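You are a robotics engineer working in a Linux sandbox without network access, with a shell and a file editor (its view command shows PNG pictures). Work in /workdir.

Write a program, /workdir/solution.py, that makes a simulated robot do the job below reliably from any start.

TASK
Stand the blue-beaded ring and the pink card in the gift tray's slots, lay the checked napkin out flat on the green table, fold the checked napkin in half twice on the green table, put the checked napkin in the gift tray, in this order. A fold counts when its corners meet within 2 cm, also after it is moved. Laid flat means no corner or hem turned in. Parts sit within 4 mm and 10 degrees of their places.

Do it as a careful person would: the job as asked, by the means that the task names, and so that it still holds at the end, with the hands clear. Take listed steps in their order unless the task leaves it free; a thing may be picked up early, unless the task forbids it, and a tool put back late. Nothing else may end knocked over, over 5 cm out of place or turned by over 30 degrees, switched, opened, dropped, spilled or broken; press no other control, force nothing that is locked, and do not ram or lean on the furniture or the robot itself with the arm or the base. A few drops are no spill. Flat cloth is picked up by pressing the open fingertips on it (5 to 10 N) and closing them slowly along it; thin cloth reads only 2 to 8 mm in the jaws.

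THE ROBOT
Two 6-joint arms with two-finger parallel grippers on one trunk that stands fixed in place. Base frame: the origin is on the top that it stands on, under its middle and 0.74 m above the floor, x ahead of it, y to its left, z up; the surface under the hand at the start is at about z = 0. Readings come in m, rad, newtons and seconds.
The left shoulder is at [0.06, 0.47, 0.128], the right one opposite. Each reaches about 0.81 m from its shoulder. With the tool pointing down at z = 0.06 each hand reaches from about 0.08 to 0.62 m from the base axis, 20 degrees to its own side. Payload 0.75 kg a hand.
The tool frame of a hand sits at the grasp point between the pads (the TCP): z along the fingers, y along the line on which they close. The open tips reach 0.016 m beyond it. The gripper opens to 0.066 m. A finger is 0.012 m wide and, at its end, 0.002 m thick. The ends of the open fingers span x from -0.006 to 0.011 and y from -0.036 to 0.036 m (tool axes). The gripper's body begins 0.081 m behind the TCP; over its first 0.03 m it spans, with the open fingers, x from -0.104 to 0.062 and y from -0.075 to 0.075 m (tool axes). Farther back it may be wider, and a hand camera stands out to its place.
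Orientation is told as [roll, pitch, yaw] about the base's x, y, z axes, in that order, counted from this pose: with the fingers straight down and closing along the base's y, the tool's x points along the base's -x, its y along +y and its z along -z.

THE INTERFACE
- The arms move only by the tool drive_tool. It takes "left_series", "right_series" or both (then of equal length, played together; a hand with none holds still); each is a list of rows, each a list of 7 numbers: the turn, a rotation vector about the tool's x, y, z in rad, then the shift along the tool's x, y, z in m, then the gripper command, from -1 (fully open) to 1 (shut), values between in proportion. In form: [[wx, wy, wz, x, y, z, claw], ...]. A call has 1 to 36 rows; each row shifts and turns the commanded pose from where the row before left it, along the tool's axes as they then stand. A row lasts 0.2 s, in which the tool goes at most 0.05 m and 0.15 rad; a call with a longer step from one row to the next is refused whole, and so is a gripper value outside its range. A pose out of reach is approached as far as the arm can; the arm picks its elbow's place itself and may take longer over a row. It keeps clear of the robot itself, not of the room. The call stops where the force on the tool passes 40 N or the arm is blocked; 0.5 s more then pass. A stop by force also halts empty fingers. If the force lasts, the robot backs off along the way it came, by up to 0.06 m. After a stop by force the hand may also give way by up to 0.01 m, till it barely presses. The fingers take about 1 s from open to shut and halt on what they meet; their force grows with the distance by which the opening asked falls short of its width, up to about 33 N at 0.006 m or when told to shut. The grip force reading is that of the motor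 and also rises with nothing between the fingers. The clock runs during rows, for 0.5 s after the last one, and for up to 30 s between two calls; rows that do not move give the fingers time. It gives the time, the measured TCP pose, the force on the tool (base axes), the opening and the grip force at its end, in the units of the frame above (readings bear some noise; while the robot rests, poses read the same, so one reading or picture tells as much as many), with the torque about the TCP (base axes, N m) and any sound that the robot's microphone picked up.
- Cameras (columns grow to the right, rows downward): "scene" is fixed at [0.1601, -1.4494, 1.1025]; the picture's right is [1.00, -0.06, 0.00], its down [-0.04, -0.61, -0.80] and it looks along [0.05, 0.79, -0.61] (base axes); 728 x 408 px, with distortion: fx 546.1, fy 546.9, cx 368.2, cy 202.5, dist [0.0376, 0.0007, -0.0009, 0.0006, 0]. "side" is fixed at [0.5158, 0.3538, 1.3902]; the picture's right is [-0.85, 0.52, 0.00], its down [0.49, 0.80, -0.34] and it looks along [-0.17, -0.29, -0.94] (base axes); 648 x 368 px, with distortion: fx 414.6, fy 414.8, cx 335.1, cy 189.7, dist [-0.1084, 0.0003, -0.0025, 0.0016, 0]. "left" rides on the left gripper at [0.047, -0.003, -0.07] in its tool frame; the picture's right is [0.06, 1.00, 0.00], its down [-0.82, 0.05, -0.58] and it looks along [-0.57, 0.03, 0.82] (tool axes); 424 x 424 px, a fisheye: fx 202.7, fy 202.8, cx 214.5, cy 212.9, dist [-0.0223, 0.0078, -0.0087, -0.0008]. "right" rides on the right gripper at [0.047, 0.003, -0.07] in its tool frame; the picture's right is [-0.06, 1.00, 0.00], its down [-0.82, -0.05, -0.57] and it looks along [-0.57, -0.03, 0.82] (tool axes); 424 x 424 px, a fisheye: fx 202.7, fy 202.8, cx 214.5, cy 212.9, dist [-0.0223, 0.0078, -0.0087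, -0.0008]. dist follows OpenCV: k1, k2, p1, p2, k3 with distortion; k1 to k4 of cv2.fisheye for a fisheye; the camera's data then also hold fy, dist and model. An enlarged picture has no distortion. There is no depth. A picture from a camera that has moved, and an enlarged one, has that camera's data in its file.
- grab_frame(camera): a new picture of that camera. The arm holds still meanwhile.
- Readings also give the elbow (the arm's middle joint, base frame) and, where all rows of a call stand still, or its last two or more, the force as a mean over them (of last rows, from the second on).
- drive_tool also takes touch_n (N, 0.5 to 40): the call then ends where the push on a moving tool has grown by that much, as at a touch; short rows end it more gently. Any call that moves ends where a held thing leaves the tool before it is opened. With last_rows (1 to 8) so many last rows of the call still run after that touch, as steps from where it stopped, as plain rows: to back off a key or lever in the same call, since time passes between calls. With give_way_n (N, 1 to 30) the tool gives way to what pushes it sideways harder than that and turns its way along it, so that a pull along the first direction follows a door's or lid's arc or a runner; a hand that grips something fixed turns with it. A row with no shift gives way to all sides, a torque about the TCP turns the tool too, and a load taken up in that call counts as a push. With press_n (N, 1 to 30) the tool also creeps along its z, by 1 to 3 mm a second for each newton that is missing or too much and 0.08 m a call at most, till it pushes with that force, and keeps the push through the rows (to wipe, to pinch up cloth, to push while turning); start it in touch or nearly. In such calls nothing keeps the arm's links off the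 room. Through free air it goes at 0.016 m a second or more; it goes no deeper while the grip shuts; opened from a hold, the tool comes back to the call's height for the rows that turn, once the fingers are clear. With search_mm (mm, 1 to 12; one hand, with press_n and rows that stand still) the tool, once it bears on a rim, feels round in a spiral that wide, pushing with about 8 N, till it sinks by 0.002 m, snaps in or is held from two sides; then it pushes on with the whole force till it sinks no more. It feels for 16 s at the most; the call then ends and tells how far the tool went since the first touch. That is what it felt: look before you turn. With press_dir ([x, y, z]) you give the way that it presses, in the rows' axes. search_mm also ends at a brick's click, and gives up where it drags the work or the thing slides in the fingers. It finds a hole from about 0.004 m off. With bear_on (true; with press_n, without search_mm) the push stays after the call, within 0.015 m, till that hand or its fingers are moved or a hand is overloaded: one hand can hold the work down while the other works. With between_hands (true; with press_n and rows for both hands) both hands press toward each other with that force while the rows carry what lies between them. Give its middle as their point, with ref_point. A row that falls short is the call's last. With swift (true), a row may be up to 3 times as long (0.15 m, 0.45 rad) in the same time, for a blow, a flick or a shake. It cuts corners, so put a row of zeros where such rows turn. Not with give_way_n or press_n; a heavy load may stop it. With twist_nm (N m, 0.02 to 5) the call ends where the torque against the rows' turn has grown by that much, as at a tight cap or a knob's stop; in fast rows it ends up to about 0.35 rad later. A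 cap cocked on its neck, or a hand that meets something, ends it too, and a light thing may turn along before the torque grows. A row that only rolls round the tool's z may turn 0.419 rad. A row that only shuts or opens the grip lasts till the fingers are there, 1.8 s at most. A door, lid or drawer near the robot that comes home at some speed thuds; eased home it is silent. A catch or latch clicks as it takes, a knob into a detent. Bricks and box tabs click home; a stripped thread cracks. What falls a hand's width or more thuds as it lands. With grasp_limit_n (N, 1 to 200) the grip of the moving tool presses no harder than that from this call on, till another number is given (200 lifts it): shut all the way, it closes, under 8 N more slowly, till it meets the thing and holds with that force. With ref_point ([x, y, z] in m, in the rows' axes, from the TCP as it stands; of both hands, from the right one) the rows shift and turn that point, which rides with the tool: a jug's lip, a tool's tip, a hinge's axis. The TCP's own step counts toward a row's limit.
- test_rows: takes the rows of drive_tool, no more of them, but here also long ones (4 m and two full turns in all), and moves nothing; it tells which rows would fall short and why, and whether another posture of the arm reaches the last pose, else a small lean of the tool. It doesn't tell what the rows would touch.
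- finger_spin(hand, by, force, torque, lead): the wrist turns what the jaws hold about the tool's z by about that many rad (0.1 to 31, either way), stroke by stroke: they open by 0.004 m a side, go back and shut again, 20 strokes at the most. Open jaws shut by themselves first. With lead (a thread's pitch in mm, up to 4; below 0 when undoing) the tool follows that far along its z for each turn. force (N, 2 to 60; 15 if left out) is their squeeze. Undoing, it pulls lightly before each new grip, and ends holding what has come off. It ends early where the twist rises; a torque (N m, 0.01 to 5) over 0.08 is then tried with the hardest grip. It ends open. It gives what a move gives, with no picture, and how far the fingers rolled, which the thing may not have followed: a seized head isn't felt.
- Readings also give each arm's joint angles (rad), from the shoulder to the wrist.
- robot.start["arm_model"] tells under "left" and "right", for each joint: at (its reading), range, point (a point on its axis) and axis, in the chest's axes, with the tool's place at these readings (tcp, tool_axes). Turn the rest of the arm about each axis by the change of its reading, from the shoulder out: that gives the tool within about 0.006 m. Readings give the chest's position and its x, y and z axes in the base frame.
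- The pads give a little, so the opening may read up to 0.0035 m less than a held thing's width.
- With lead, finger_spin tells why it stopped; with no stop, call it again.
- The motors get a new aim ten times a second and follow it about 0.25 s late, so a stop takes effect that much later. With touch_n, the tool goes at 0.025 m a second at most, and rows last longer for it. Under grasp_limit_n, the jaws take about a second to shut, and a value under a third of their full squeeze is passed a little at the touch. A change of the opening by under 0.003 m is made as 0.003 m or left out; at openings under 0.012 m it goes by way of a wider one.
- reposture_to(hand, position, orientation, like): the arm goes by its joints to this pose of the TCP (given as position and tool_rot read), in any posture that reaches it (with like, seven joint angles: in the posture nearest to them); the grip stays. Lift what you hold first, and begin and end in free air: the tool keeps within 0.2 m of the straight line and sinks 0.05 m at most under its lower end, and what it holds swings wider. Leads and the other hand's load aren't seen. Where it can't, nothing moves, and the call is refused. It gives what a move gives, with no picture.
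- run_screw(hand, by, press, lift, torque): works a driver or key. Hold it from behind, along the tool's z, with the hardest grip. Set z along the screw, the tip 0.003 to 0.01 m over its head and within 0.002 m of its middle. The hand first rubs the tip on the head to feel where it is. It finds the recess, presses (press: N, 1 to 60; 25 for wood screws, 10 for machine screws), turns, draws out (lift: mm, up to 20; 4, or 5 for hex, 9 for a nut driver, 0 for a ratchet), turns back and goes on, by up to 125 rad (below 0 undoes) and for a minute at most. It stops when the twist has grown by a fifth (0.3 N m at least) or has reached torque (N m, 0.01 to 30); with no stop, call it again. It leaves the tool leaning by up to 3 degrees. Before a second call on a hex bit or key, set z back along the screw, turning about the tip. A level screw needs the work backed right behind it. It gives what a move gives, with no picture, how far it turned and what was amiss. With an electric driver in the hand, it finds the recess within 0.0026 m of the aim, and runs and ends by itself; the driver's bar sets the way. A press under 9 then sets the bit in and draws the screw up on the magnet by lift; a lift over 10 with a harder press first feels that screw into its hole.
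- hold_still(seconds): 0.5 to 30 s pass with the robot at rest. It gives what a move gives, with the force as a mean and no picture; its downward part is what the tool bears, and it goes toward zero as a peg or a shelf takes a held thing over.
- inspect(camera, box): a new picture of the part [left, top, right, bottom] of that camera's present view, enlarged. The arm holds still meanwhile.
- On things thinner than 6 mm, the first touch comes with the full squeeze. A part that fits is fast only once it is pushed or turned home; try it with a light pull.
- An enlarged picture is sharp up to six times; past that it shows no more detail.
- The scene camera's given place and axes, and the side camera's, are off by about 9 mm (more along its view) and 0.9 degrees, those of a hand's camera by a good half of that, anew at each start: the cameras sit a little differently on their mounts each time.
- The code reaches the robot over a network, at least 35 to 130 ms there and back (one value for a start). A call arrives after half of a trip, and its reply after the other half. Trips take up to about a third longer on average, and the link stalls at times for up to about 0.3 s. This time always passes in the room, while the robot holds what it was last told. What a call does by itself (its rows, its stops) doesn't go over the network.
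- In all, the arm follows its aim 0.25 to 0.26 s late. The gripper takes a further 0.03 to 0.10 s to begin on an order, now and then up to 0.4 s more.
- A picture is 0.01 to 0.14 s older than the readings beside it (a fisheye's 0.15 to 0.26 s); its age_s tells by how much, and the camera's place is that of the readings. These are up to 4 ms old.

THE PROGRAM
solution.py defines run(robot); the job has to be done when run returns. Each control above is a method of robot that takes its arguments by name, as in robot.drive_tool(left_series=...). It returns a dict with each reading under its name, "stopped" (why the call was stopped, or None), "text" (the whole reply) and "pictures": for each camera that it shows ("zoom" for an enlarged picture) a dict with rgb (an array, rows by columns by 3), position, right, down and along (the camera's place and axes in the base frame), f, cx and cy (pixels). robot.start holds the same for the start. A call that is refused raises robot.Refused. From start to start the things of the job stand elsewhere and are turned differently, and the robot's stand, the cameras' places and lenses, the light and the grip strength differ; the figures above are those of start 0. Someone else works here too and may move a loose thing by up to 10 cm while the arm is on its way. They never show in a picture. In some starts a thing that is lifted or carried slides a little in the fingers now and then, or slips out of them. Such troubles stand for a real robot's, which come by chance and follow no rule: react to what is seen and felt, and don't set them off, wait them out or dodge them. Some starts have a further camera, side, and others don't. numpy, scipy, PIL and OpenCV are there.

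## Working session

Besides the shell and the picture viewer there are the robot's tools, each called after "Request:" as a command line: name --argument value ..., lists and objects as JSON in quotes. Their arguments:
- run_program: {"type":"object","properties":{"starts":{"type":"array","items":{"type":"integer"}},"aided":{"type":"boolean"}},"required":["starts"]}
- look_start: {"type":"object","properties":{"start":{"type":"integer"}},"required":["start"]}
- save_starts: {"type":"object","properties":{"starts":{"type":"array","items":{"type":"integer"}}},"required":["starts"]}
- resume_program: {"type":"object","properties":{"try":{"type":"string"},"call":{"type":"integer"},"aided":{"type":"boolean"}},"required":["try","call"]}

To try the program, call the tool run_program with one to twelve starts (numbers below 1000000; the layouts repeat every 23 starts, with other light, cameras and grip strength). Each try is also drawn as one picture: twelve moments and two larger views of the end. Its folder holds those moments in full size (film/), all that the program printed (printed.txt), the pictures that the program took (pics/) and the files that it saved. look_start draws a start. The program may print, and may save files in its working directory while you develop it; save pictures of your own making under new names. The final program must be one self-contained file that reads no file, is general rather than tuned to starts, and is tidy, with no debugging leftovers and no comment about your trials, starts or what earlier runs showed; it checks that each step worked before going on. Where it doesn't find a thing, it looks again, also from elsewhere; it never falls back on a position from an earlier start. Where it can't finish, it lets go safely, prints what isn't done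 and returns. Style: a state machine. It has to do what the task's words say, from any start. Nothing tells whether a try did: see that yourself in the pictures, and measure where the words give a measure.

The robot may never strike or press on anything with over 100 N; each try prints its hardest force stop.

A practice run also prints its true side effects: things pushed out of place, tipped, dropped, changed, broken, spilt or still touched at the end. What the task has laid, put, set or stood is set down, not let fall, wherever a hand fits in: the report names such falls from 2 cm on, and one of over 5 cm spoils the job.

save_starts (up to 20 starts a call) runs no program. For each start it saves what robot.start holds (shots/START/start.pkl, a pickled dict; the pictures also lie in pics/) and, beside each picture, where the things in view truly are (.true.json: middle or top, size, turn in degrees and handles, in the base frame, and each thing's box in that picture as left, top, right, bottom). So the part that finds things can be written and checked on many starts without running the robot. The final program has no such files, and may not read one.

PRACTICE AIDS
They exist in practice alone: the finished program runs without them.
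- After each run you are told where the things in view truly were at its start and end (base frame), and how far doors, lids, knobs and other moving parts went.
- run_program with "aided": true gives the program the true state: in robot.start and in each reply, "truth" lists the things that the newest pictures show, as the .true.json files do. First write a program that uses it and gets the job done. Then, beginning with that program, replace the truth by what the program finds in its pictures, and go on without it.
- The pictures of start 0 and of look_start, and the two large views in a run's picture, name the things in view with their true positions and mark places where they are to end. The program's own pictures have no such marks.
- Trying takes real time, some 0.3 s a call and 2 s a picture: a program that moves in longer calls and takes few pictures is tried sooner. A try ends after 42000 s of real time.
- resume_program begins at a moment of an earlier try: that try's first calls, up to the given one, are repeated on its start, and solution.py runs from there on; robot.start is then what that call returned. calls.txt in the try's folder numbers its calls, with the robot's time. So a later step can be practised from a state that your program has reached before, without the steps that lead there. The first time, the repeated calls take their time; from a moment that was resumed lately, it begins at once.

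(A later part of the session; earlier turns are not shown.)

```bash
cd /workdir; cat src/a_head.py src/b_arm.py
```

```text
"""Pack the gift tray: ring and card into their slots, napkin spread, folded twice and laid in.

Lengths are in metres and angles in radians, all in the base frame unless a name says otherwise.
A hand's pose has the tool's axes and lies between the fingertips.
"""
import itertools
import re
from collections import Counter, namedtuple
from contextlib import ExitStack, contextmanager

import cv2
import numpy as np
from scipy import ndimage
from scipy.optimize import least_squares
from scipy.spatial.transform import Rotation

X, Y, Z = np.eye(3)
OPEN = 0.066                                # widest opening of the jaws
TIP = np.array([0.0035, 0.0, 0.016])        # middle of the fingertips, in the tool frame
DOWN = np.diag([-1.0, 1.0, -1.0])           # tool axes with the fingers straight down


HOOK = [lambda *a, **k: None]  # dev
LOG = lambda *a, **k: HOOK[0](*a, **k)  # dev


class Trouble(Exception):
    """A step did not work out."""


class Unseen(Trouble):
    """A thing is not in the pictures."""


class NoWay(Trouble):
    """A move was not made, for lack of reach or room."""


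class Stopped(Trouble):
    """The robot ended a move early."""


class Lost(Stopped):
    """What a hand held has left it."""


# ---------------------------------------------------------------------------- geometry

Pose = namedtuple("Pose", "p R")


def norm(v):
    return np.linalg.norm(v, axis=-1)


def unit(v):
    v = np.asarray(v, float)
    return v / np.maximum(norm(v), 1e-12)[..., None]


def rot(w):
    return cv2.Rodrigues(np.asarray(w, float))[0]


def rotvec(R):
    return Rotation.from_matrix(R).as_rotvec()


def nearest_rotation(M):
    u, _, v = np.linalg.svd(M)
    return u @ v


def wrap(angle, period=2 * np.pi):
    return (angle + period / 2) % period - period / 2


def heading(angle):
    return np.array([np.cos(angle), np.sin(angle), 0.0])


def bearing(v):
    return np.arctan2(v[1], v[0])


def at_height(p, z):
    return np.array([p[0], p[1], z], float)


def attitude(yaw, lean=0.0, toward=None):
    """Tool axes turned by yaw about the vertical, the fingers leaning toward a bearing."""
    toward = yaw if toward is None else toward
    return rot(lean * heading(toward - np.pi / 2)) @ rot(yaw * Z) @ DOWN


def yaw_of(R):
    """The yaw that attitude() takes to give these axes."""
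    M = R @ DOWN
    return np.arctan2(M[1, 0] - M[0, 1], M[0, 0] + M[1, 1])


def compose(a, b):
    """Pose b, told in a's axes, in the frame that a is told in."""
    return Pose(a.p + a.R @ b.p, a.R @ b.R)


def inverse(a):
    return Pose(-a.R.T @ a.p, a.R.T)


def shifted(pose, by):
    return Pose(pose.p + by, pose.R)


def backed(pose, by):
    """A hand's pose, drawn back along its fingers."""
    return shifted(pose, -by * pose.R[:, 2])


def blend(a, b, t):
    return Pose(a.p + (b.p - a.p) * t, rot(rotvec(b.R @ a.R.T) * t) @ a.R)


def outside(beyond):
    """Distance from a solid, given how far a point lies beyond its faces."""
    return norm(np.maximum(beyond, 0)) + np.minimum(beyond.max(-1), 0)


def drum_distance(centre, size, points):
    """Distance from an upright drum of some radius and height."""
    return outside(np.stack([norm((points - centre)[..., :2]), points[..., 2]], -1) - size)


def rectangle(centre, yaw, size, z):
    """Corners, counter-clockwise, of a level rectangle whose first side runs along yaw."""
    signs = np.array([[-1, -1], [1, -1], [1, 1], [-1, 1]]) * np.asarray(size) / 2
    return at_height(centre, z) + signs @ [heading(yaw), heading(yaw + np.pi / 2)]
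from a_head import *

# ---------------------------------------------------------------------------- arms


class Arm:
    """One arm: its kinematics, the errors of its readings, and what it was last told."""

    JOINTS = [0, 1, 3, 4, 5, 6]
    # Spread of the errors: joint zeros, place and tilt of the base, place and turn of the camera.
    SPREAD = np.array([0.03] * 6 + [0.003] * 3 + [0.003] * 2 + [0.006] * 3 + [0.007] * 3)
    STIFFNESS = np.array([200.0, 400.0, 190.0, 50.0, 50.0, 20.0])       # of the joints, N m per rad
    # Balls that enclose the gripper's body and camera: x, y, z from the fingertips, and radius.
    HAND = np.array([[0.045, 0.0, -0.09, 0.025], [-0.09, 0.0, -0.112, 0.022], [-0.045, 0.0, -0.125, 0.035],
                     [0.0, 0.055, -0.12, 0.03], [0.0, -0.055, -0.12, 0.03], [0.0, 0.0, -0.14, 0.045]])
    FINGER = np.array([[-0.005, 0.016, -0.068, 0.026], [-0.003, 0.011, -0.04, 0.018], [-0.001, 0.005, -0.015, 0.011]])
    SOLID = 16                                                          # so many balls come before the fingers'
    NO_BALLS = np.zeros((0, 4))
    # The robot keeps these balls of the hand out of a drum of this radius and height round the arm's base.
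    ENVELOPE = np.array([[x, side * y, z, radius] for side in (1, -1) for x, y, z, radius in (
        (-0.006, 0.034, -0.054, 0.023), (-0.067, 0.028, -0.117, 0.022), (0.029, 0.038, -0.102, 0.024))])
    DRUM = np.array([0.117, 0.083])

    def __init__(self, start, name):
        self.name = name
        self.side = 1 if name == "left" else -1
        model = start["arm_model"][name]
        chest, axes = np.array(start["chest position"]), np.array(start["chest axes"])
        self.zero = np.array(model["at"])[self.JOINTS]
        self.limits = np.array(model["range"])[self.JOINTS]
        self.points = np.array(model["point"])[self.JOINTS] @ axes + chest
        self.axes = unit(np.array(model["axis"])[self.JOINTS] @ axes)
        R = nearest_rotation((np.array(model["tool_axes"]) @ axes).T)
        self.tool = Pose(np.array(model["tcp"]) @ axes + chest + R @ TIP, R)
        self.shoulder = self.points[1]
        self.errors = np.zeros(len(self.SPREAD))
        self.read(start)
        self.mount = compose(inverse(self.reading), camera_pose(start["pictures"][name]))
        self.bias, self.push = np.zeros(6), np.zeros(3)
        self.berth = 0.008                  # that the hand gives the drum
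        self.cargo = None                   # the rigid thing in the hand
        self.width = OPEN if self.gap > OPEN - 0.003 else self.gap
        self.take_reading_as_command()

    @contextmanager
    def supposing(self, width):
        """Lets a plan try out other openings and cargo."""
        kept, self.width = (self.width, self.cargo), width
        try:
            yield
        finally:
            self.width, self.cargo = kept

    def read(self, reply):
        R = Rotation.from_euler("xyz", reply[self.name + "_tool_rot"]).as_matrix() @ DOWN
        self.reading = Pose(reply[self.name + "_position"] + R @ TIP, R)
        self.q = self.joints_of(self.reading, np.array(reply[self.name + "_joint angles"])[self.JOINTS])
        self.gap = reply[self.name + "_grip_width"]
        self.force = np.array(reply.get(self.name + "_mean force", reply[self.name + "_force"]))

    def take_reading_as_command(self):
        self.command, self.goal, self.way = self.reading, self.q, np.zeros(6)

    def chain(self, q):
        """Tool pose, and a point and the direction of each joint's axis, at these joint angles."""
        R, t = np.eye(3), np.zeros(3)
        points, axes = np.empty((6, 3)), np.empty((6, 3))
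        for j in range(6):
            points[j], axes[j] = R @ self.points[j] + t, R @ self.axes[j]
            R = R @ rot(self.axes[j] * (q[j] - self.zero[j]))
            t = points[j] - R @ self.points[j]
        return Pose(R @ self.tool.p + t, R @ self.tool.R), points, axes

    def invert(self, pose, seed):
        """Joint angles next to the seed that come nearest to a pose, and by how much they miss it."""
        q = np.array(seed, float)
        for _ in range(25):
            (p, R), points, axes = self.chain(q)
            miss = np.r_[pose.p - p, 0.2 * rotvec(pose.R @ R.T)]
            if norm(miss) < 1e-6:
                break
            J = np.r_[np.cross(axes, p - points).T, 0.2 * axes.T]
            step = np.linalg.solve(J.T @ J + 1e-6 * np.eye(6), J.T @ miss)
            q += step * min(1.0, 0.5 / np.abs(step).max())
        return q, norm(miss)

    def joints_of(self, reading, seed):
        q, miss = self.invert(reading, seed)
        return q if miss < 1e-4 and np.abs(q - seed).max() < 0.005 else np.array(seed)

    def pose_at(self, q, errors=None):
        """Where the tool truly is when the joints read q."""
        e = self.errors if errors is None else errors
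        p, R = self.chain(q + e[:6])[0]
        tilt = rot([e[9], e[10], 0.0])
        return Pose(self.shoulder + tilt @ (p - self.shoulder) + e[6:9], tilt @ R)

    def mount_with(self, errors):
        return Pose(self.mount.p + errors[11:14], rot(errors[14:17]) @ self.mount.R)

    def camera_at(self, q, errors=None):
        e = self.errors if errors is None else errors
        return compose(self.pose_at(q, e), self.mount_with(e))

    @property
    def parked(self):
        """Joint angles at which the arm is out of the other one's way."""
        return self.solve(self.upright(np.array([0.34, 0.44 * self.side, 0.24]), -0.5 * self.side))

    @property
    def load(self):
        """Balls round the cargo."""
        return self.cargo.balls if self.cargo else self.NO_BALLS

    @property
    def pose(self):
        return self.pose_at(self.q)

    @property
    def aim(self):
        return self.pose_at(self.goal)

    def balls(self, q):
        """Centres and radii of balls that enclose the arm, its fingers and its load."""
        (p, R), points, axes = self.chain(q + self.errors[:6])
        shoulder, elbow, wrist = points[[1, 2, 4]]
        knee = elbow + 0.06 * np.sign(self.axes[1] @ np.cross(self.tool.p - self.shoulder, Z)) * unit(
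            np.cross(axes[1], elbow - shoulder))
        finger = self.FINGER + [0, self.width / 2, 0, 0]
        hand = np.r_[self.HAND, finger, finger * [1, -1, 1, 1], self.load]
        centres = np.r_[np.linspace(shoulder, knee, 5)[1:], np.linspace(elbow, wrist, 6), p + hand[:, :3] @ R.T]
        return centres, np.r_[[0.045] * 10, hand[:, 3]]

    def posture_for(self, pose):
        """A first guess of the joint angles: elbow up, forearm unrolled, wrist bent down."""
        out = pose.p - 0.216 * pose.R[:, 2] - self.shoulder
        sense = self.axes[0, 2]
        q = np.array([sense * bearing(out), 0.0, 1.5, 0.0, 1.5, 0.0])
        R = self.chain(q)[0].R
        swing = np.cross(R[:, 2], pose.R[:, 2])
        R = rot(unit(swing) * np.arctan2(norm(swing), R[:, 2] @ pose.R[:, 2])) @ R
        q[5] = np.sign(self.axes[5] @ self.tool.R[:, 2]) * rotvec(R.T @ pose.R)[2]
        return q

    def solve(self, pose, seed=None):
        """The joint readings at which the tool truly has this pose, or None if it can't."""
        e = self.errors
        untilt = rot([-e[9], -e[10], 0.0])
        ideal = Pose(self.shoulder + untilt @ (pose.p - self.shoulder - e[6:9]), untilt @ pose.R)
        q, miss = self.invert(ideal, self.posture_for(ideal) if seed is None else seed + e[:6])
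        q -= e[:6]
        if seed is None:
            q[5] = wrap(q[5])
        return q if miss < 1e-4 and self.margin(q) > 0 else None

    def upright(self, tip, yaw, least=0.0):
        """The pose at a point that leans outward no more than the arm needs to reach it."""
        upper, fore, hand = norm(np.diff([self.shoulder, self.points[2], self.points[4], self.tool.p], axis=0))
        out, leans = tip - self.shoulder, np.arange(least, 1.75, 0.02)
        far, high = norm(out[:2]) - hand * np.sin(leans), out[2] + hand * np.cos(leans)
        span = np.hypot(far, high)
        dip = np.arccos(np.clip((span ** 2 + fore ** 2 - upper ** 2) / (2 * span * fore), -1, 1))
        bend = np.pi / 2 - leans + np.arctan2(high, far) - dip
        strain = np.maximum(span - upper - fore + 0.036, 0) * 30 + np.maximum(bend - self.limits[4, 1] + 0.2, 0)
        return Pose(np.asarray(tip, float), attitude(yaw, leans[np.argmin(strain + 0.3 * leans)], bearing(out)))

    def margin(self, q):
        """How far a posture is from the joints' ends, a straight elbow, a straight wrist and the arm's base."""
        ends = min((q - self.limits[:, 0]).min(), (self.limits[:, 1] - q).min()) - 0.05
        p, R = self.chain(q)[0]
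        base = drum_distance(self.shoulder, self.DRUM, p + self.ENVELOPE[:, :3] @ R.T) - self.ENVELOPE[:, 3]
        return min(ends, q[2] - 0.4, q[4] - 0.2, 20 * (base.min() - self.berth))

    def lead(self, q):
        """By how much the joints' command has to lead them against sag and friction, and to push."""
        (p, _), points, axes = self.chain(q)
        reach = norm((points[4] - self.shoulder)[:2])
        sag = np.array([0.0, -0.05 * reach, -0.0045, 0.0, -0.0015, 0.0])
        friction = np.array([0.0033, 0.009 + 0.018 * reach, 0.006, 0.0025, 0.003, 0.005])
        return self.bias + sag + self.way * friction + np.cross(axes, p - points) @ self.push / self.STIFFNESS

    def learn(self):
        """At rest in free air: take up a part of what the joints that moved fell short of their goal."""
        short = 0.6 * np.clip(self.goal - self.q, -0.02, 0.02) * (np.abs(self.way) == 1)
        self.bias, self.goal = self.bias + short, self.goal - short

    def order(self, q, width):
        """The pose to command next, so that the joints go to q, and the gripper's value for this width."""
        self.way = np.clip(self.way + (q - self.goal) / 0.001, -1, 1)
        self.goal, self.width = q, width
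        self.command = self.chain(q + self.lead(q))[0]
        return self.command, np.clip(1 - 2 * width / OPEN, -1, 1)


def drive_row(old, new, claw):
    shift, turn = compose(inverse(old), new)
    return [float(v) for v in np.r_[rotvec(turn), shift + TIP - turn @ TIP, claw]]


def rows_between(a, b, step, turn):
    """How many rows it takes from one pose to another."""
    return int(max(1, np.ceil(norm(b.p - a.p) / step), np.ceil(norm(rotvec(b.R @ a.R.T)) / turn)))


def camera_pose(data):
    axes = np.array([data["right"], data["down"], data["along"]], float)
    return Pose(np.array(data["position"], float), nearest_rotation(axes.T))
```

```bash
cd /workdir; cat src/e_body.py src/f_map.py
```

```text
from d_calib import *

# ---------------------------------------------------------------------------- motion

ROW_SHIFT, ROW_TURN, ROWS = 0.038, 0.125, 36    # longest row that is planned, and rows in a call
CEILING = 0.075                                 # hands that travel keep above this
ARM_BASE = np.array([0.1, 0.08])                # radius and height of the room that an arm's base takes
NEAR_MISS = re.compile(r"\(row (\d+):[^)]*short by 0\.0(0[0-3]\d*)? m and 0\.0([0-6]\d*)? rad")     # a row that is passed over

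Box = namedtuple("Box", "centre yaw size top")
Choice = namedtuple("Choice", "cost pose q")


def box_distance(box, points):
    local = (points - at_height(box.centre, 0)) @ rot(box.yaw * Z)
    return outside(np.abs(local) - [box.size[0] / 2, box.size[1] / 2, box.top])


class Room:
    """What the arms have to keep clear of. Walls may rise from the table's far and left edges."""

    def __init__(self, shoulders):
        self.shoulders = shoulders
        self.table = np.array([0.0, 0.72, 0.57, 0.07, 0.6])
        self.frames, self.homes = {}, {}    # of the loose things: where they are, and where they were first grasped
        self.boxes = {"mast": Box(-0.02 * X, 0.0, (0.09, 0.045), 1.0),
                      "mast's foot": Box(np.zeros(3), 0.0, (0.1, 0.1), 0.1)}

    def distance(self, points, skip=()):
        """How far points are from the walls and the things on the table."""
        gaps = [self.table[1 + k] - 0.005 - points @ heading(self.table[0] + k * np.pi / 2) for k in (0, 1)]
        gaps += [drum_distance(shoulder, ARM_BASE, points) for shoulder in self.shoulders]
        return np.min(gaps + [box_distance(box, points) for name, box in self.boxes.items() if name not in skip], axis=0)

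    def on_table(self, points):
        """How far points are inside the table's edges."""
        return np.min([self.table[1 + k] - points @ heading(self.table[0] + k * np.pi / 2) for k in range(4)], axis=0)

    def gaps(self, balls, skip=()):
        """Least gap of an arm's balls to the room, and to the table, which its fingers may touch."""
        centres, radii = balls
        return (self.distance(centres, skip) - radii).min(), (centres[:, 2] - radii)[:Arm.SOLID].min()

    def clearance(self, balls, skip=()):
        return min(self.gaps(balls, skip))


def gap_between(balls, others):
    return (norm(balls[0][:, None] - others[0]) - balls[1][:, None] - others[1]).min()


class Body:
    """Moves both arms by poses that the hands truly are to have, and takes pictures."""

    def __init__(self, robot):
        self.robot = robot
        self.left, self.right = self.arms = [Arm(robot.start, name) for name in ("left", "right")]
        self.room = Room([arm.shoulder for arm in self.arms])
        self.greens = {}

    def other(self, arm):
        return self.right if arm is self.left else self.left

    def note(self, reply):
        for arm in self.arms:
            arm.read(reply)
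        return reply

    def synchronise(self, arm):
        """Make the arm's commanded pose known, by sending it to where it is."""
        p, R = arm.reading
        turn = Rotation.from_matrix(R @ DOWN).as_euler("xyz")
        arm.take_reading_as_command()
        self.note(self.robot.reposture_to(hand=arm.name, position=(p - R @ TIP).tolist(),
                                          orientation=turn.tolist(), like=np.insert(arm.q, 2, 0.0).tolist()))

    def gaps(self, postures, skip=()):
        """Gap between the arms at these joint angles, and of each to the room, the table and the ceiling."""
        balls = {arm: arm.balls(postures.get(arm, arm.goal)) for arm in self.arms}
        return np.array([[1.0 if "arms" in skip else gap_between(*balls.values()) - 0.01, *self.room.gaps(balls[arm], skip),
                          (balls[arm][0][:, 2] - balls[arm][1]).min() - CEILING] for arm in postures])

    def clearance(self, postures, skip=()):
        return self.gaps(postures, skip)[:, :3].min()

    def ranked(self, arm, poses, costs=None, skip=()):
        """Those poses that the arm has reach and room for, with their cost and joint angles, easiest first."""
        choices = []
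        for pose, cost in zip(poses, np.zeros(len(poses)) if costs is None else costs):
            q = arm.solve(pose)
            room = -1 if q is None else self.room.clearance(arm.balls(q), skip=skip)
            if room > 0.003:
                cost += (np.exp(-room / 0.015) + np.exp(-arm.margin(q) / 0.15) + 0.5 * (1 + pose.R[2, 2])
                         + 0.05 * norm(q - arm.goal) + 0.03 * q[5] ** 2)
                choices.append(Choice(cost, pose, q))
        return sorted(choices, key=lambda choice: choice.cost)

    def play(self, tracks, free=True, **options):
        """Run tracks, each a list of joint angles and openings; a short one waits at its end."""
        series, marks, length = {arm: [] for arm in tracks}, [], max(len(track) for track in tracks.values())
        for i in range(length):
            steps = {arm: (arm.command, *arm.order(*track[min(i, len(track) - 1)])) for arm, track in tracks.items()}
            parts = max(rows_between(old, new, 0.047, 0.145) for old, new, _ in steps.values())
            marks += [i] * parts
            for arm, (old, new, claw) in steps.items():
                poses = [blend(old, new, k / parts) for k in range(parts + 1)]
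                series[arm] += [drive_row(a, b, claw) for a, b in zip(poses, poses[1:])]
        for first in range(0, len(marks), ROWS):
            reply = self.note(self.robot.drive_tool(
                **{arm.name + "_series": rows[first:first + ROWS] for arm, rows in series.items()}, **options))
            if reply["stopped"] or "approached as far as" in reply["text"]:
                for arm in tracks:
                    arm.berth += 0.005 * ("the robot's body" in reply["text"])
                    self.synchronise(arm)
                near_miss = not reply["stopped"] and NEAR_MISS.search(reply["text"])
                if near_miss:
                    done = marks[first + int(near_miss[1]) - 1] + 1
                    rest = {arm: track[done:] or track[-1:] for arm, track in tracks.items()}
                    return self.play(rest, free, **options) if done < length else None
                for arm in tracks:
                    arm.push = np.zeros(3)
                why = reply["stopped"] or "a row fell short"
                raise Lost(why) if "left the tool" in why else Stopped(why)
        for arm in tracks if free else ():
            arm.learn()

    def plan(self, paths, starts, step=ROW_SHIFT, skip=()):
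        """Joint angles, row by row, that take the hands in straight lines through equally long lists of poses."""
        corners = {arm: [arm.pose_at(starts[arm])] + list(path) for arm, path in paths.items()}
        least = min(0.0, self.clearance(starts, skip=skip) - 0.002)
        rows = [starts]
        for k in range(min(map(len, paths.values()))):
            count = max(rows_between(*corner[k:k + 2], step, ROW_TURN) for corner in corners.values())
            for t in np.arange(1, count + 1) / count:
                poses = {arm: blend(*corner[k:k + 2], t) for arm, corner in corners.items()}
                rows.append({arm: arm.solve(pose, rows[-1][arm]) for arm, pose in poses.items()})
                if any(q is None for q in rows[-1].values()) or self.clearance(rows[-1], skip=skip) < least:
                    raise NoWay(f"no way through {[pose.p.round(2).tolist() for pose in poses.values()]}")
        return {arm: [row[arm] for row in rows[1:]] for arm in paths}

    def run(self, plans, widths=None, rest=0, **options):
        self.play({arm: [(q, (widths or {}).get(arm, arm.width)) for q in plan + plan[-1:] * rest]
                   for arm, plan in plans.items()}, **options)

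    def follow(self, paths, step=ROW_SHIFT, skip=(), **options):
        self.run(self.plan(paths, {arm: arm.goal for arm in paths}, step, skip), **options)

    def move(self, poses, **options):
        self.follow({arm: [pose] for arm, pose in poses.items()}, **options)

    def swing(self, stops):
        """Joint angles, row by row, that pass through these postures with each joint at an even pace."""
        rows = []
        for a, b in zip(stops, stops[1:]):
            ways = [[arm.pose_at(q) for q in np.linspace(a[arm], b[arm], 7)] for arm in a]
            pace = max(max(norm(v.p - u.p) / ROW_SHIFT, norm(rotvec(v.R @ u.R.T)) / ROW_TURN)
                       for way in ways for u, v in zip(way, way[1:]))
            count = max(1, int(np.ceil(6 * pace)))
            rows += [{arm: a[arm] + (b[arm] - a[arm]) * (i + 1) / count for arm in a} for i in range(count)]
        return rows

    def detours(self, starts, ends):
        """Lists of postures to pass through, the simplest first."""
        def raised(postures, by, apart):
            found = {arm: arm.solve(arm.upright(pose.p + by * Z + apart * arm.side * Y, yaw_of(pose.R)), q)
                     for arm, q in postures.items() for pose in [arm.pose_at(q)]}
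            return {arm: postures[arm] if q is None else q for arm, q in found.items()}

        yield []
        lifts = [(raised(starts, *way), raised(ends, *way)) for way in ((0.06, 0), (0.06, 0.1), (0.15, 0))]
        for first, last in lifts:
            yield from ([first], [last], [first, last])
            for arm in starts if len(starts) > 1 else ():
                yield [first, {**first, arm: last[arm]}, last]
        aside = {arm: np.r_[arm.parked[:5], (starts[arm][5] + ends[arm][5]) / 2] for arm in starts}
        for (first, _), (_, last) in itertools.product(lifts[1:], repeat=2):
            for arm in starts:
                yield [first, {**first, arm: aside[arm]}, {**last, arm: aside[arm]}, last]
            yield [first, aside, last]
        rng = np.random.default_rng(0)
        for _ in range(60):
            via = {arm: (first[arm] + last[arm]) / 2 + rng.normal(0, 0.35, 6) * [1, 1, 1, 0.5, 1, 1] for arm in starts}
            if all(arm.margin(q) > 0 for arm, q in via.items()):
                yield from ([via], [first, via, last])

    def travel(self, postures, widths=None, rest=1, skip=()):
        """Take the arms to these joint angles by a way that is well clear of everything."""
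        starts = {arm: arm.goal for arm in postures}
        at_start, at_end = (self.gaps(stop, skip) - 0.003 for stop in (starts, postures))
        for vias in self.detours(starts, postures):
            rows = self.swing([starts, *vias, postures])
            if all((self.gaps(row, skip) > np.minimum(at_start + 0.003 * i, at_end + 0.003 * (len(rows) - 1 - i))
                    .clip(None, [0.012, 0.015, 0.02, 0.02])).all() for i, row in enumerate(rows)):
                return self.run({arm: [row[arm] for row in rows] for arm in postures}, widths, rest)
        raise NoWay("no free way for the arms")

    def alone(self, arm, q):
        """Postures for this arm at q, with the other one out of the way."""
        return {arm: q, self.other(arm): self.other(arm).parked}

    def settle(self, poses, tolerance=0.001, tries=3, skip=()):
        """Move in free air, and correct till the fingertips are within a tolerance."""
        for _ in range(tries):
            poses = {arm: pose for arm, pose in poses.items() if norm(arm.pose.p - pose.p) > tolerance}
            if poses:
                self.move(poses, rest=1, skip=skip)

    def bear_down(self, arms, force):
        """From just above, lower the fingertips till they sink no more, and press with this force."""
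        for arm in arms:
            arm.push = -force * Z
        for _ in range(10):
            heights = {arm: arm.pose.p[2] for arm in arms}
            self.play({arm: [(arm.goal, arm.width)] * 2 for arm in arms}, free=False)
            arms = [arm for arm in arms if heights[arm] - arm.pose.p[2] > 0.0008]
            if not arms:
                return
            for arm in arms:
                sunk = shifted(arm.chain(arm.goal)[0], (arm.pose.p[2] - heights[arm]) * Z)
                arm.goal = arm.invert(sunk, arm.goal)[0]
        raise Trouble("the fingertips found nothing to bear on")

    def grip(self, widths, pace=None, **options):
        """Set the openings; with a pace, by about so much in each row."""
        count = 1 if pace is None else max(1, int(max(abs(w - arm.width) for arm, w in widths.items()) / pace))
        self.play({arm: [(arm.goal + 0.0003 * ((count - 1 - i) % 2), arm.width + (w - arm.width) * (i + 1) / count)
                         for i in range(count)] for arm, w in widths.items()}, free=False, **options)

    def look(self, arm):
        data = self.robot.grab_frame(camera=arm.name)["pictures"][arm.name]
        return Picture(arm, data, self.greens.get(arm))

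    def zoom(self, arm, point, radius):
        """An enlarged picture of a ball around a point."""
        view = View(self.robot.start["pictures"][arm.name], arm.camera_at(arm.q))
        half = view.focal[0] * min(np.arctan2(radius, norm(point - view.p)), 0.64)
        box = np.clip(view.project(point) + [[-half], [half]], 0, 2 * view.centre.min())
        data = self.robot.inspect(camera=arm.name, box=[int(v) for v in box.ravel()])["pictures"]["zoom"]
        return Picture(arm, data, self.greens.get(arm))


# Tips' x, y (toward the arm's own side) and z, the tool's yaw (inward) and lean, and the lean's bearing.
SURVEY = {"left": [(0.38, 0.33, 0.24, 0.3, 0.0, 0.3), (0.33, 0.34, 0.18, -0.9, 0.0, 0.0),
                   (0.36, 0.25, 0.16, 0.9, -0.3, 0.9), (0.30, 0.22, 0.20, 2.3, -0.1, 0.9),
                   (0.24, 0.12, 0.17, 2.6, 0.2, 2.0), (0.33, 0.00, 0.20, 1.5, 0.35, 1.2),
                   (0.42, -0.08, 0.15, 1.3, 0.75, 1.0), (0.27, -0.12, 0.16, 1.0, 0.7, 1.2)],
          "right": [(0.36, 0.16, 0.22, 0.9, 0.3, 0.9), (0.27, 0.14, 0.17, 2.4, 0.0, 0.9),
                    (0.26, 0.36, 0.24, 0.0, -0.2, 0.5), (0.38, 0.30, 0.14, -0.7, 0.0, 0.0),
                    (0.31, 0.32, 0.17, 0.9, -0.35, 0.6), (0.45, 0.36, 0.19, 0.1, -0.1, 0.3),
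                    (0.33, 0.42, 0.20, -1.4, 0.2, -0.8), (0.42, 0.42, 0.13, 2.0, 0.3, 1.5)]}


def survey(body, higher):
    """Pictures of the table from a round of postures, raised by so much."""
    pictures = []
    for stop in zip(*(SURVEY[arm.name] for arm in body.arms)):
        postures = {}
        for arm, (x, y, z, yaw, lean, toward) in zip(body.arms, stop):
            postures[arm] = arm.solve(Pose(np.array([x, arm.side * y, z + higher]),
                                           attitude(-arm.side * yaw, lean, -arm.side * toward)))
        body.travel(postures, widths=dict.fromkeys(body.arms, OPEN))
        pictures += [body.look(arm) for arm in body.arms]
    return pictures
from f_things import *

# ---------------------------------------------------------------------------- the napkin, seen from above

SIDE = 0.34                 # of the napkin
BITE = 0.046                # the jaws' opening for a pinch

Corner = namedtuple("Corner", "index p outward angle true")
Grip = namedtuple("Grip", "p across")       # where to pinch, and the bearing along which the jaws close
# Corners, lengths of the sides, how far the outline strays from the sides, and how far it stays from each corner.
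Quad = namedtuple("Quad", "corners sides strays cuts")
Hem = namedtuple("Hem", "merit grips inward length lengthwise")         # lengthwise grips close along the hem


def checks(image, mask):
    """For each cell a number whose angle is four times that of the checks, and whose size is up to one."""
    def blur(values, width, order=0):
        return ndimage.gaussian_filter(values.astype(np.float32), width, order)

    image = (image - blur(image * mask, 5) / np.maximum(blur(mask, 5), 1e-3)) * mask
    saddle = blur(image, 2, (0, 2)) - blur(image, 2, (2, 0)) + 2j * blur(image, 2, (1, 1))
    return mask * saddle ** 2 / np.maximum(blur(np.abs(saddle) ** 2, 4), 1e-4)


def fit_line(points):
    """A point on the line through these points, and its direction from the first toward the last."""
    direction = np.linalg.svd(points - points.mean(0), full_matrices=False)[2][0]
    return points.mean(0), direction * np.sign(direction @ (points[-1] - points[0]))


def crossing(first, second):
    (a, u), (b, v) = first, second
    return a + u * np.cross(b - a, v)[2] / np.cross(u, v)[2]


class TopView:
    """The napkin as several pictures show it, laid onto a grid at the height of a level."""

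    CELL = 0.002

    def __init__(self, pictures, room, level=0.002, centre=(0.37, 0.02), size=(0.8, 1.25)):
        self.origin = at_height(np.asarray(centre[:2]) - np.asarray(size) / 2, level)
        points = self.points(np.moveaxis(np.indices((np.array(size) / self.CELL).astype(int))[::-1], 0, -1))
        total, cloth, weave = (np.zeros(points.shape[:2], kind) for kind in (float, float, complex))
        bed = box_distance(room.boxes["bed"], points) < 0.005
        self.rgb = np.zeros(points.shape)  # dev
        for picture in pictures:
            view = picture.view()
            pixels = view.project(points)
            blue, red = sample(picture.blue, pixels), sample(picture.red, pixels)
            free = in_sight(picture, points) & (sample(picture.light, pixels) > 0.25)
            weight = np.minimum(ndimage.distance_transform_edt(free) / 10, 1) ** 2
            weight *= (view.p[2] / norm(points - view.p)) ** 4 / norm(points - view.p) ** 2
            share = np.clip((red + 0.5 * blue) / 0.195, 0, 1) * (blue > red)
            share[bed] = ndimage.binary_closing(blue - red > 0.25, np.ones((9, 9)))[bed]
            total += weight
            cloth += weight * share
            weave += weight * checks(blue - red, ndimage.binary_erosion(free & (share > 0.5)))
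            self.rgb += weight[..., None] * np.stack([sample(picture.rgb[..., k], pixels) for k in range(3)], -1)  # dev
        seen = total > 0.02
        total = np.maximum(total, 1e-9)
        self.rgb /= total[..., None]  # dev
        self.share, self.weave = cloth / total, weave / total
        self.bare = ndimage.binary_dilation(seen & (self.share < 0.5), iterations=3) * 1.0
        cloth = ndimage.binary_opening(seen & (room.distance(points, ["bed"]) > 0) & (self.share >= 0.5))
        found = blobs(ndimage.binary_fill_holes(cloth), 500)
        if not found:
            raise Unseen("the napkin is not in view")
        self.mask = max(found, key=lambda blob: np.abs(self.weave[blob]).sum())
        self.depth = (ndimage.distance_transform_edt(self.mask) - 0.5) * self.CELL
        self.cloth = self.points(pixels_of(self.mask))
        self.area, self.middle = len(self.cloth) * self.CELL ** 2, self.cloth.mean(0)
        self.outline = self.trace()
        self.hidden = np.mean(sample(self.bare, self.cells(self.outline)) < 0.5)      # of the outline

    def points(self, cells):
        return self.origin + self.CELL * np.concatenate([cells[..., ::-1], 0 * cells[..., :1]], -1)

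    def cells(self, points):
        return (np.asarray(points) - self.origin)[..., 1::-1] / self.CELL

    def trace(self):
        """Points round the napkin, a cell apart and counter-clockwise."""
        fine = cv2.resize(ndimage.gaussian_filter(self.mask.astype(np.float32), 0.7), None, fx=3, fy=3) > 0.5
        contour = max(cv2.findContours(fine.astype(np.uint8), cv2.RETR_EXTERNAL, cv2.CHAIN_APPROX_NONE)[0], key=len)
        points = ndimage.gaussian_filter1d(self.points((contour[:, 0] - 1) / 3), 2, axis=0, mode="wrap")
        along = np.r_[0, np.cumsum(norm(np.diff(points, axis=0)))]
        return np.array([np.interp(np.arange(0, along[-1], self.CELL), along, c) for c in points.T]).T

    def at(self, index):
        return self.outline[np.asarray(index) % len(self.outline)]

    def grain(self, point, radius=0.018):
        """Bearing of the checks round a point, up to quarter turns, and how plain it is."""
        weave = self.weave[self.mask][norm(self.cloth - point) < radius]
        return -np.angle(weave.sum()) / 4, abs(weave.sum()) / max(np.abs(weave).sum(), 1e-9)

    def corners(self, span=13):
        """The outline's convex corners; true ones are square, with both sides along the checks."""
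        index = np.arange(len(self.outline))
        back, on = (unit(self.at(index + k * span) - self.at(index + k * 2)) for k in (-1, 1))
        turn = np.arctan2(np.cross(-back, on)[:, 2], (-back * on).sum(1))
        corners = []
        for i in np.flatnonzero((turn > 0.5) & (turn == ndimage.maximum_filter1d(turn, span, mode="wrap"))):
            sides = [fit_line(self.at(i + k * np.arange(3, span + 1))) for k in (-1, 1)]
            p, inward = crossing(*sides), unit(sides[0][1] + sides[1][1])
            p = p if norm(p - self.at(i)) < 0.008 else self.at(i)
            angle = np.arccos(np.clip(sides[0][1] @ sides[1][1], -1, 1))
            grain, plain = self.grain(p + 0.025 * inward)
            askew = abs(wrap(bearing(inward) + np.pi / 4 - grain, np.pi / 2))
            square = np.exp(-((angle - 1.52) / 0.35) ** 2 - (askew / 0.3) ** 2) * min(1, 0.4 + plain)
            pointed = 0.6 * np.clip((1.3 - angle) / 0.3, 0, 1)
            if sample(self.bare, self.cells(self.at(i + np.arange(-span, span + 1)))).min() > 0.5:
                corners.append(Corner(i, p, -inward, angle, max(square, pointed)))
        return corners

    def has_room(self, grip):
        """Whether both open fingertips would stand on the cloth."""
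        tips = [grip.p + a * (BITE / 2 + 0.003) * heading(grip.across) + b * 0.006 * heading(grip.across + np.pi / 2)
                for a in (1, -1) for b in (1, -1)]
        return sample(self.depth, self.cells(tips)).min() > 0.003

    def grip_at(self, indices, lengthwise):
        """The first grip across or along the outline, at one of these places, that has room."""
        sense = np.sign(indices[-1] - indices[0])
        for i in indices:
            along = fit_line(self.at(i + sense * np.arange(-4, 13)))[1]
            inward = sense * np.cross(Z, along)
            grip = Grip(self.at(i) + 0.013 * inward, bearing(along)) if lengthwise else Grip(
                self.at(i) + (BITE / 2 + 0.009) * inward, bearing(inward))
            if self.has_room(grip):
                return grip
        return None

    def straight_run(self, corner, sense, corners):
        """The places of the outline from a corner on, for as long as it runs about straight."""
        run = corner.index + sense * np.arange(int(1.06 * SIDE / self.CELL))
        for end in range(20, len(run)):
            points = self.at(run[:end]) - corner.p
            if np.abs(np.cross(unit(points[-1]), points)[:, 2]).max() > 0.008 + 0.04 * norm(points[-1]):
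                break
        last = [(k, other) for other in corners for k in range(max(20, end - 20), min(end + 5, len(run)))
                if (run[k] - other.index) % len(self.outline) == 0]
        return (run[:last[0][0] + 1], last[0][1].true) if last else (run[:end - 8], 0.0)

    def hems(self):
        """Straight stretches of the outline to spread the napkin by, the likeliest whole hems first."""
        corners, hems = self.corners(), []
        for corner, sense in itertools.product(corners, (1, -1)):
            run, true = self.straight_run(corner, sense, corners)
            a, b = self.at(run[[0, -1]])
            length = norm(b - a)
            if length < 0.12:
                continue
            inward = sense * np.cross(Z, unit(b - a))
            grains = [self.grain(p + 0.014 * inward, 0.015)[0] for p in self.at(run[6:-6:8])]
            along = np.mean(np.abs(wrap(np.array(grains) - bearing(b - a), np.pi / 2)) < 0.3)
            merit = length / SIDE * (0.4 + along) + 0.5 * (corner.true + true) - 0.1 * inward[0]
            for lengthwise, least, reach in ((False, 0.1, 0.016), (True, 0.16, 0.034)):
                grips = [self.grip_at(ends[4:len(run) // 2], lengthwise) for ends in (run, run[::-1])]
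                if None not in grips and norm(grips[0].p - grips[1].p) > least:
                    short = sum(max(abs((grip.p - end) @ unit(b - a)) - reach, 0) for grip, end in zip(grips, (a, b)))
                    hems.append(Hem(merit - 6 * short + 3 * lengthwise * (length - 0.24), grips, inward, length, lengthwise))
        return sorted(hems, key=lambda hem: -hem.merit)

    def quad(self):
        """Straight sides fitted to the outline."""
        corners = np.c_[cv2.boxPoints(cv2.minAreaRect(self.outline[:, :2].astype(np.float32))), [self.origin[2]] * 4]
        for _ in range(3):
            along = unit(np.roll(corners, -1, 0) - corners)
            off = np.abs(np.cross(along, self.outline[:, None] - corners)[..., 2])
            apart = norm(self.outline[:, None] - corners)
            inner = apart.min(1) > 0.012 + 1.4 * apart.min(0).clip(0, 0.03)[apart.argmin(1)]
            points = [self.outline[inner & (off.argmin(1) == k)] for k in range(4)]
            if min(map(len, points)) < 10:
                return Quad(corners, np.zeros(4), 1.0, np.ones(4))
            sides = [fit_line(side) for side in points]
            corners = np.array([crossing(sides[k - 1], sides[k]) for k in range(4)])
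        return Quad(corners, norm(np.roll(corners, -1, 0) - corners), off.min(1)[inner].max(),
                    norm(self.outline[:, None] - corners).min(0))

    def across(self, facing):
        """The middles of the side that about faces a way, and of the side opposite."""
        corners = self.quad().corners
        middles = (corners + np.roll(corners, -1, 0)) / 2
        k = np.argmax(unit(middles - corners.mean(0)) @ facing)
        return middles[k], middles[k - 2]
```

```bash
cd /workdir; ls dev; ls runs | tr '\n' ' ' | fold -w 200; cat dev/job.py; cat dev/exp.py
```

```text
__pycache__
aided.py
base.py
brief.sh
build.py
cam.py
clasp.py
crop.py
dry.py
dry.sh
drylab.py
edgefit.py
exp.py
eye.pkl
fake.py
fingerfit.py
fric.py
gates.py
gf2.py
glob_fit.py
harness.py
job.py
kin.py
lab.py
last.sh
lays.py
parts.py
sum.py
t_cal.py
t_col.py
t_col2.py
t_col3.py
t_dims.py
t_find.py
t_fing.py
t_fit.py
t_grain.py
t_lie2.py
t_lie_grasp.py
t_lying.py
t_map.py
t_near.py
t_pat.py
t_plan.py
t_reach.py
t_rect.py
t_view.py
test_calib_offline.py
two.py
003_start3 004_start3 004_start4 004_start5 004_start6 005_start3 005_start5 006_start3 006_start7 007_start1 007_start10 007_start11 007_start13 007_start16 007_start18 007_start3 007_start4 007_star
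t5 007_start7 007_start8 007_start9 008_start1 008_start10 008_start14 008_start2 008_start3 008_start4 008_start5 008_start6 008_start8 008_start9 009_start1 009_start10 009_start11 009_start14 009_s
tart16 009_start2 009_start3 009_start4 009_start5 009_start6 009_start8 009_start9 010_start6 011_start6 012_start6 013_start6 014_start6 015_start6 016_start6 017_start6 018_start6 019_start6 020_st
art6 021_start6 022_start6 023_start10 023_start3 023_start4 023_start9 024_start0 024_start11 024_start14 024_start2 024_start20 024_start5 024_start6 024_start8 025_start2 025_start20 025_start6 026
_start0 026_start11 026_start13 026_start14 026_start18 026_start19 026_start2 026_start20 026_start3 026_start5 026_start7 026_start8 027_start0 028_start8 029_start8 030_start13 030_start16 030_star
t18 030_start6 031_start13 031_start16 031_start18 031_start6 032_start23 032_start27 032_start30 032_start32 032_start34 032_start36 032_start37 032_start39 032_start41 032_start43 032_start44 032_st
art45 033_start6 034_start37 035_start37 036_start37 037_start37 038_start37 039_start37 040_start37 041_start37 042_start37 043_start6 044_start6 045_start6 046_start6 047_start6 048_start6 049_start
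6 050_start6 051_start6 052_start6 053_start6 054_start6 055_start6 056_start6 057_start6 058_start6 059_start6 060_start6 061_start6 062_start46 062_start47 062_start48 062_start49 062_start50 062_st
art51 062_start52 062_start53 062_start54 062_start55 062_start56 062_start57 063_start6 064_start6 065_start6 066_start6 067_start6 068_start6 069_start6 070_start6 071_start6 072_start6 073_start6 0
74_start6 075_start6 076_start6 077_start58 077_start59 077_start60 077_start61 077_start62 077_start63 077_start64 077_start65 077_start66 077_start67 077_start68 077_start69 078_start61 079_start61 
080_start61 081_start61 082_start61 083_start61 084_start61 085_start61 086_start61 087_start61 088_start61 089_start61 090_start70 090_start71 090_start72 090_start73 090_start74 090_start75 090_star
t76 090_start77 090_start78 090_start79 090_start80 090_start81 """dev wrapper: the job with logging against the truth"""
from aided import *
import i_job
from i_job import *
NAMES={'cornered ring':'blue-beaded ring','ring':'blue-beaded ring','fallen ring':'blue-beaded ring','card':'pink card','stand':'card stand','block':'ring block','full stand':'card stand'}
def tr(d,n):
    t=d.truth.get(NAMES[n]); return '%s %s y%.0f t%.0f'%(n,(np.array(t['centre'])*1e3).round().astype(int),t['yaw'],t['tilt']) if t else ''
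def ntr(d):
    t=d.truth.get('checked napkin')
    if not t or 'own_corners' not in t: return None,''
    C=np.array(t['own_corners']); D=norm(C[:,None]-C)*1e3
    s='open %.2f top %.0f'%(t['lies_open'],t['top_z']*1e3)
    if D.max()<60: s+=' worst %.0f '%D.max()+' '.join(str((c*1e3).round().astype(int)) for c in C[np.argsort(-C[:,2])])
    elif np.sort(D,1)[:,1].max()<50: s+=' pairs %.0f %.0f '%(np.sort(D,1)[:,1].min(),np.sort(D,1)[:,1].max())+' '.join(str((c*1e3).round().astype(int)) for c in C[np.lexsort((-C[:,2],C[:,1]>C[:,1].mean()))])
    return C,s
def hook(d,job,verbose=1):
    b=job.body; cur=['ring']; store=[]; os.makedirs('v',exist_ok=True); last={}
    def dump(name,obj):
        b.robot=None; pickle.dump(obj,open(name,'wb')); b.robot=d
    def peek():
        if d.truth: d.inspect(camera='right',box=[150,150,270,270])
    import g_cloth
    if not hasattr(g_cloth,'ov0'): g_cloth.ov0=g_cloth.overview
    def ov(body,c):
        last['pics']=g_cloth.ov0(body,c); return last['pics']
    g_cloth.overview=ov
    def log(tag,*a):
        if tag=='state':
            print(f'{d.n} t{d.t:.0f} == {a[0]}')
            if a[0]!='inspect_napkin': dump(f'c{d.n:03d}.pkl',(d.n,d.start,d.truth,job,a[0]))
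        elif tag=='trouble':
            import traceback; print('   at','<'.join(f'{f.name}:{f.lineno}' for f in traceback.extract_tb(a[0].__traceback__)[:0:-1]))
        elif tag=='fit':
            p,name,f,q,f0=a; cv2.imwrite(f'v/{d.n:03d}_{name.replace(" ","")}_{p.arm.name}.png',fitpic(p)[...,::-1])
            if name in NAMES: cur[0]=name
            dump(f'v/{d.n:03d}_fit.pkl',(b,name,p.arm.name,p.data,p.q,p.width,f0,f,dict(d.truth)))
            print(f' {d.n} fit {p.arm.name[0]} {name} {told(f,f0)} q{q:.2f}', '|',tr(d,cur[0]))
        elif tag=='gripped': print(f' {d.n} gripped {a[0].gap} lean {np.degrees(np.arccos(min(1,-a[0].pose.R[2,2]))):.0f}')
        elif tag in('at','down'): print(f' {d.n} {tag}',told(a[1]))
        elif tag=='slot': peek(); print(f' {d.n} {a[1]}',told(a[2]),a[0].force.round(),'|',tr(d,cur[0]))
        elif tag=='any ring': print(f' {d.n} any ring',told(a[0]),round(a[1],2),'|',tr(d,'ring'))
        elif tag=='napkin':
            tv=a[0]; C,s=ntr(d); q,_,dev,cuts=tv.quad(); last['tv']=tv; last['C']=C; last['f']=f'v/{d.n:03d}_top.png'
            print(f' {d.n} NAP area {tv.area:.4f} dev {dev*1e3:.0f} sides',(norm(np.roll(q,-1,0)-q)*1e3).round().astype(int),'folds',a[1],'|',s,'cuts',(cuts*1e3).round().astype(int))
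            cv2.imwrite(last['f'],draw(tv,C)); dump(f'v/{d.n:03d}_top.pkl',(b,[(p.arm.name,p.data,p.q,p.width) for p in last['pics']],C))
        elif tag in('hem','trail'):
            pts=[g.p for g in a[0].grips] if tag=='hem' else [p.p for p in a[0].values()]
            print(f' {d.n} {tag}','%.2f%s'%(a[0].merit,'L' if a[0].lengthwise else '') if tag=='hem' else [x.name for x in a[0]],*[(p[:2]*1e3).round().astype(int) for p in pts])
            cv2.imwrite(last['f'],draw(last['tv'],last['C'],pts))
        elif tag=='press': last['press']=[((x.pose.p-P.p)*1e3).round(1).tolist() for x,P in a[0].items()]
        elif tag=='shut': last['shut']=[x.gap for x in a[0]]
        elif tag=='lifted': print(f' {d.n} pinch',last['press'],last.get('shut'),[x.gap for x in a[0]])
        elif tag in('cloth','slid'):
            if d.truth:
                if tag=='cloth' and a[0] in('ridge',): keep(d,a[0],b.zoom(b.left,at_height(b.right.pose.p+0.05*Y,0.01),0.045))
                else: film(d,a[0] if a else tag,('scene',),at_height(np.mean([x.pose.p for x in b.arms if x.pose.p[2]<0.15],0),0.02),0.16)
                C=ntr(d)[0]; print(f' {d.n}',tag,*a,*['%s %.4f'%((x.pose.p*1e3).round().astype(int),x.gap) for x in b.arms if x.pose.p[2]<0.15],'|',*[(c*1e3).round().astype(int) for c in C])
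        elif tag=='taut': print(f' {d.n} span {a[0]:.3f} -> {a[1]:.3f}',[x.gap for x in b.arms])
        elif tag=='laid':
            if job.folds>0: peek(); print(f' {d.n} laid',ntr(d)[1])
        elif tag=='flip':
            if a[0]: print(f' {d.n} FLIP')
        elif tag in('calibrated','tray','page'): print(' ',tag,*a)
    HOOK[0]=log
def report(d): print('END',int(d.t),'calls',d.n,*[tr(d,n) for n in('ring','card','stand','block')],ntr(d)[1])
def whole(robot):
    d=begin(robot); job=Job(d); d.body=job.body; hook(d,job); job.run(); report(d)
def go_on(robot,path,state=None):
    d=begin(robot); d.n,d.start,T,job,st=pickle.load(open(path,'rb')); d.truth={**T,**d.truth}; d.body=job.body; job.body.robot=d
    hook(d,job); return d,job,state or st
"""dev: capped runs with the truth deciding what is flat or folded"""
from job import *
import g_cloth, f_map
TCAP=[760]
def true_folds(d):
    t=d.truth['checked napkin']; C=np.array(t['own_corners']); D=np.sort(norm(C[:,None]-C),1)
    if D.max()<0.0205: return 2
    if D[:,1].max()<0.02 and D[:,2].min()>0.3: return 1
    if D[:,1].min()>0.329 and t['lies_open']>=0.96: return 0
    return None
def sides(d):
    t=d.truth['checked napkin']; C=np.array(t['own_corners']); c=C.mean(0); o=np.argsort(np.arctan2(*(C-c)[:,1::-1].T))
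    return ' '.join('%d:%s'%(i,(C[i]*1e3).round().astype(int)) for i in o)
def gated(d,job,cap,gate=True,films=True):
    own=g_cloth.folds_of; log0=HOOK[0]
    def log(tag,*a):
        if tag=='napkin':
            log0(tag,a[0],(own(a[0].quad()),true_folds(d)))
            if d.truth['checked napkin']['lies_open']>0.8: print('     ',sides(d))
            return
        if tag=='state' and d.t>TCAP[0]: i_job.STATES.update({k:State(0,None) for k in('flatten','ring','card')})
        if tag=='centre': print(f' {d.n} centre',*[np.round(x,4) if not isinstance(x,Arm) else '' for x in a]); return
        if tag=='taut':
            log0(tag,*a)
            if films: film(d,'taut',('scene',),[0.42,0,0.2],0.27); print('     hang',sides(d))
            return
        if tag=='laid':
            if films: film(d,'laid',('scene',),[0.38,0,0.03],0.24); print(f' {d.n} laid',ntr(d)[1],sides(d))
            return
        log0(tag,*a)
    HOOK[0]=log
    if gate: i_job.folds_of=lambda quad: true_folds(d)
    i_job.STATES['inspect_napkin']=State(job.visits['inspect_napkin']+cap,'inspect_napkin')
    i_job.STATES['flatten']=State(job.visits['flatten']+cap-1,'inspect_napkin')
def batch(variants,cap):
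    def go(robot):
        v=variants[startno()]; V.update(v); d=begin(robot); print('variant',v)
        job=Job(d); d.body=job.body; hook(d,job); gated(d,job,cap,gate=False)
        finish=job.finish; job.finish=lambda:None; job.__dict__.pop('finish'); Job.finish,fin=(lambda s:None),Job.finish
        job.run()
        if job.visits['inspect_napkin']==0:
            print('RIGID FAILED',job.done); job.recover(Trouble('x'),False); job.room.boxes.pop('napkin',None); job.run('inspect_napkin')
        fin(job); report(d)
    return guarded(go)
```

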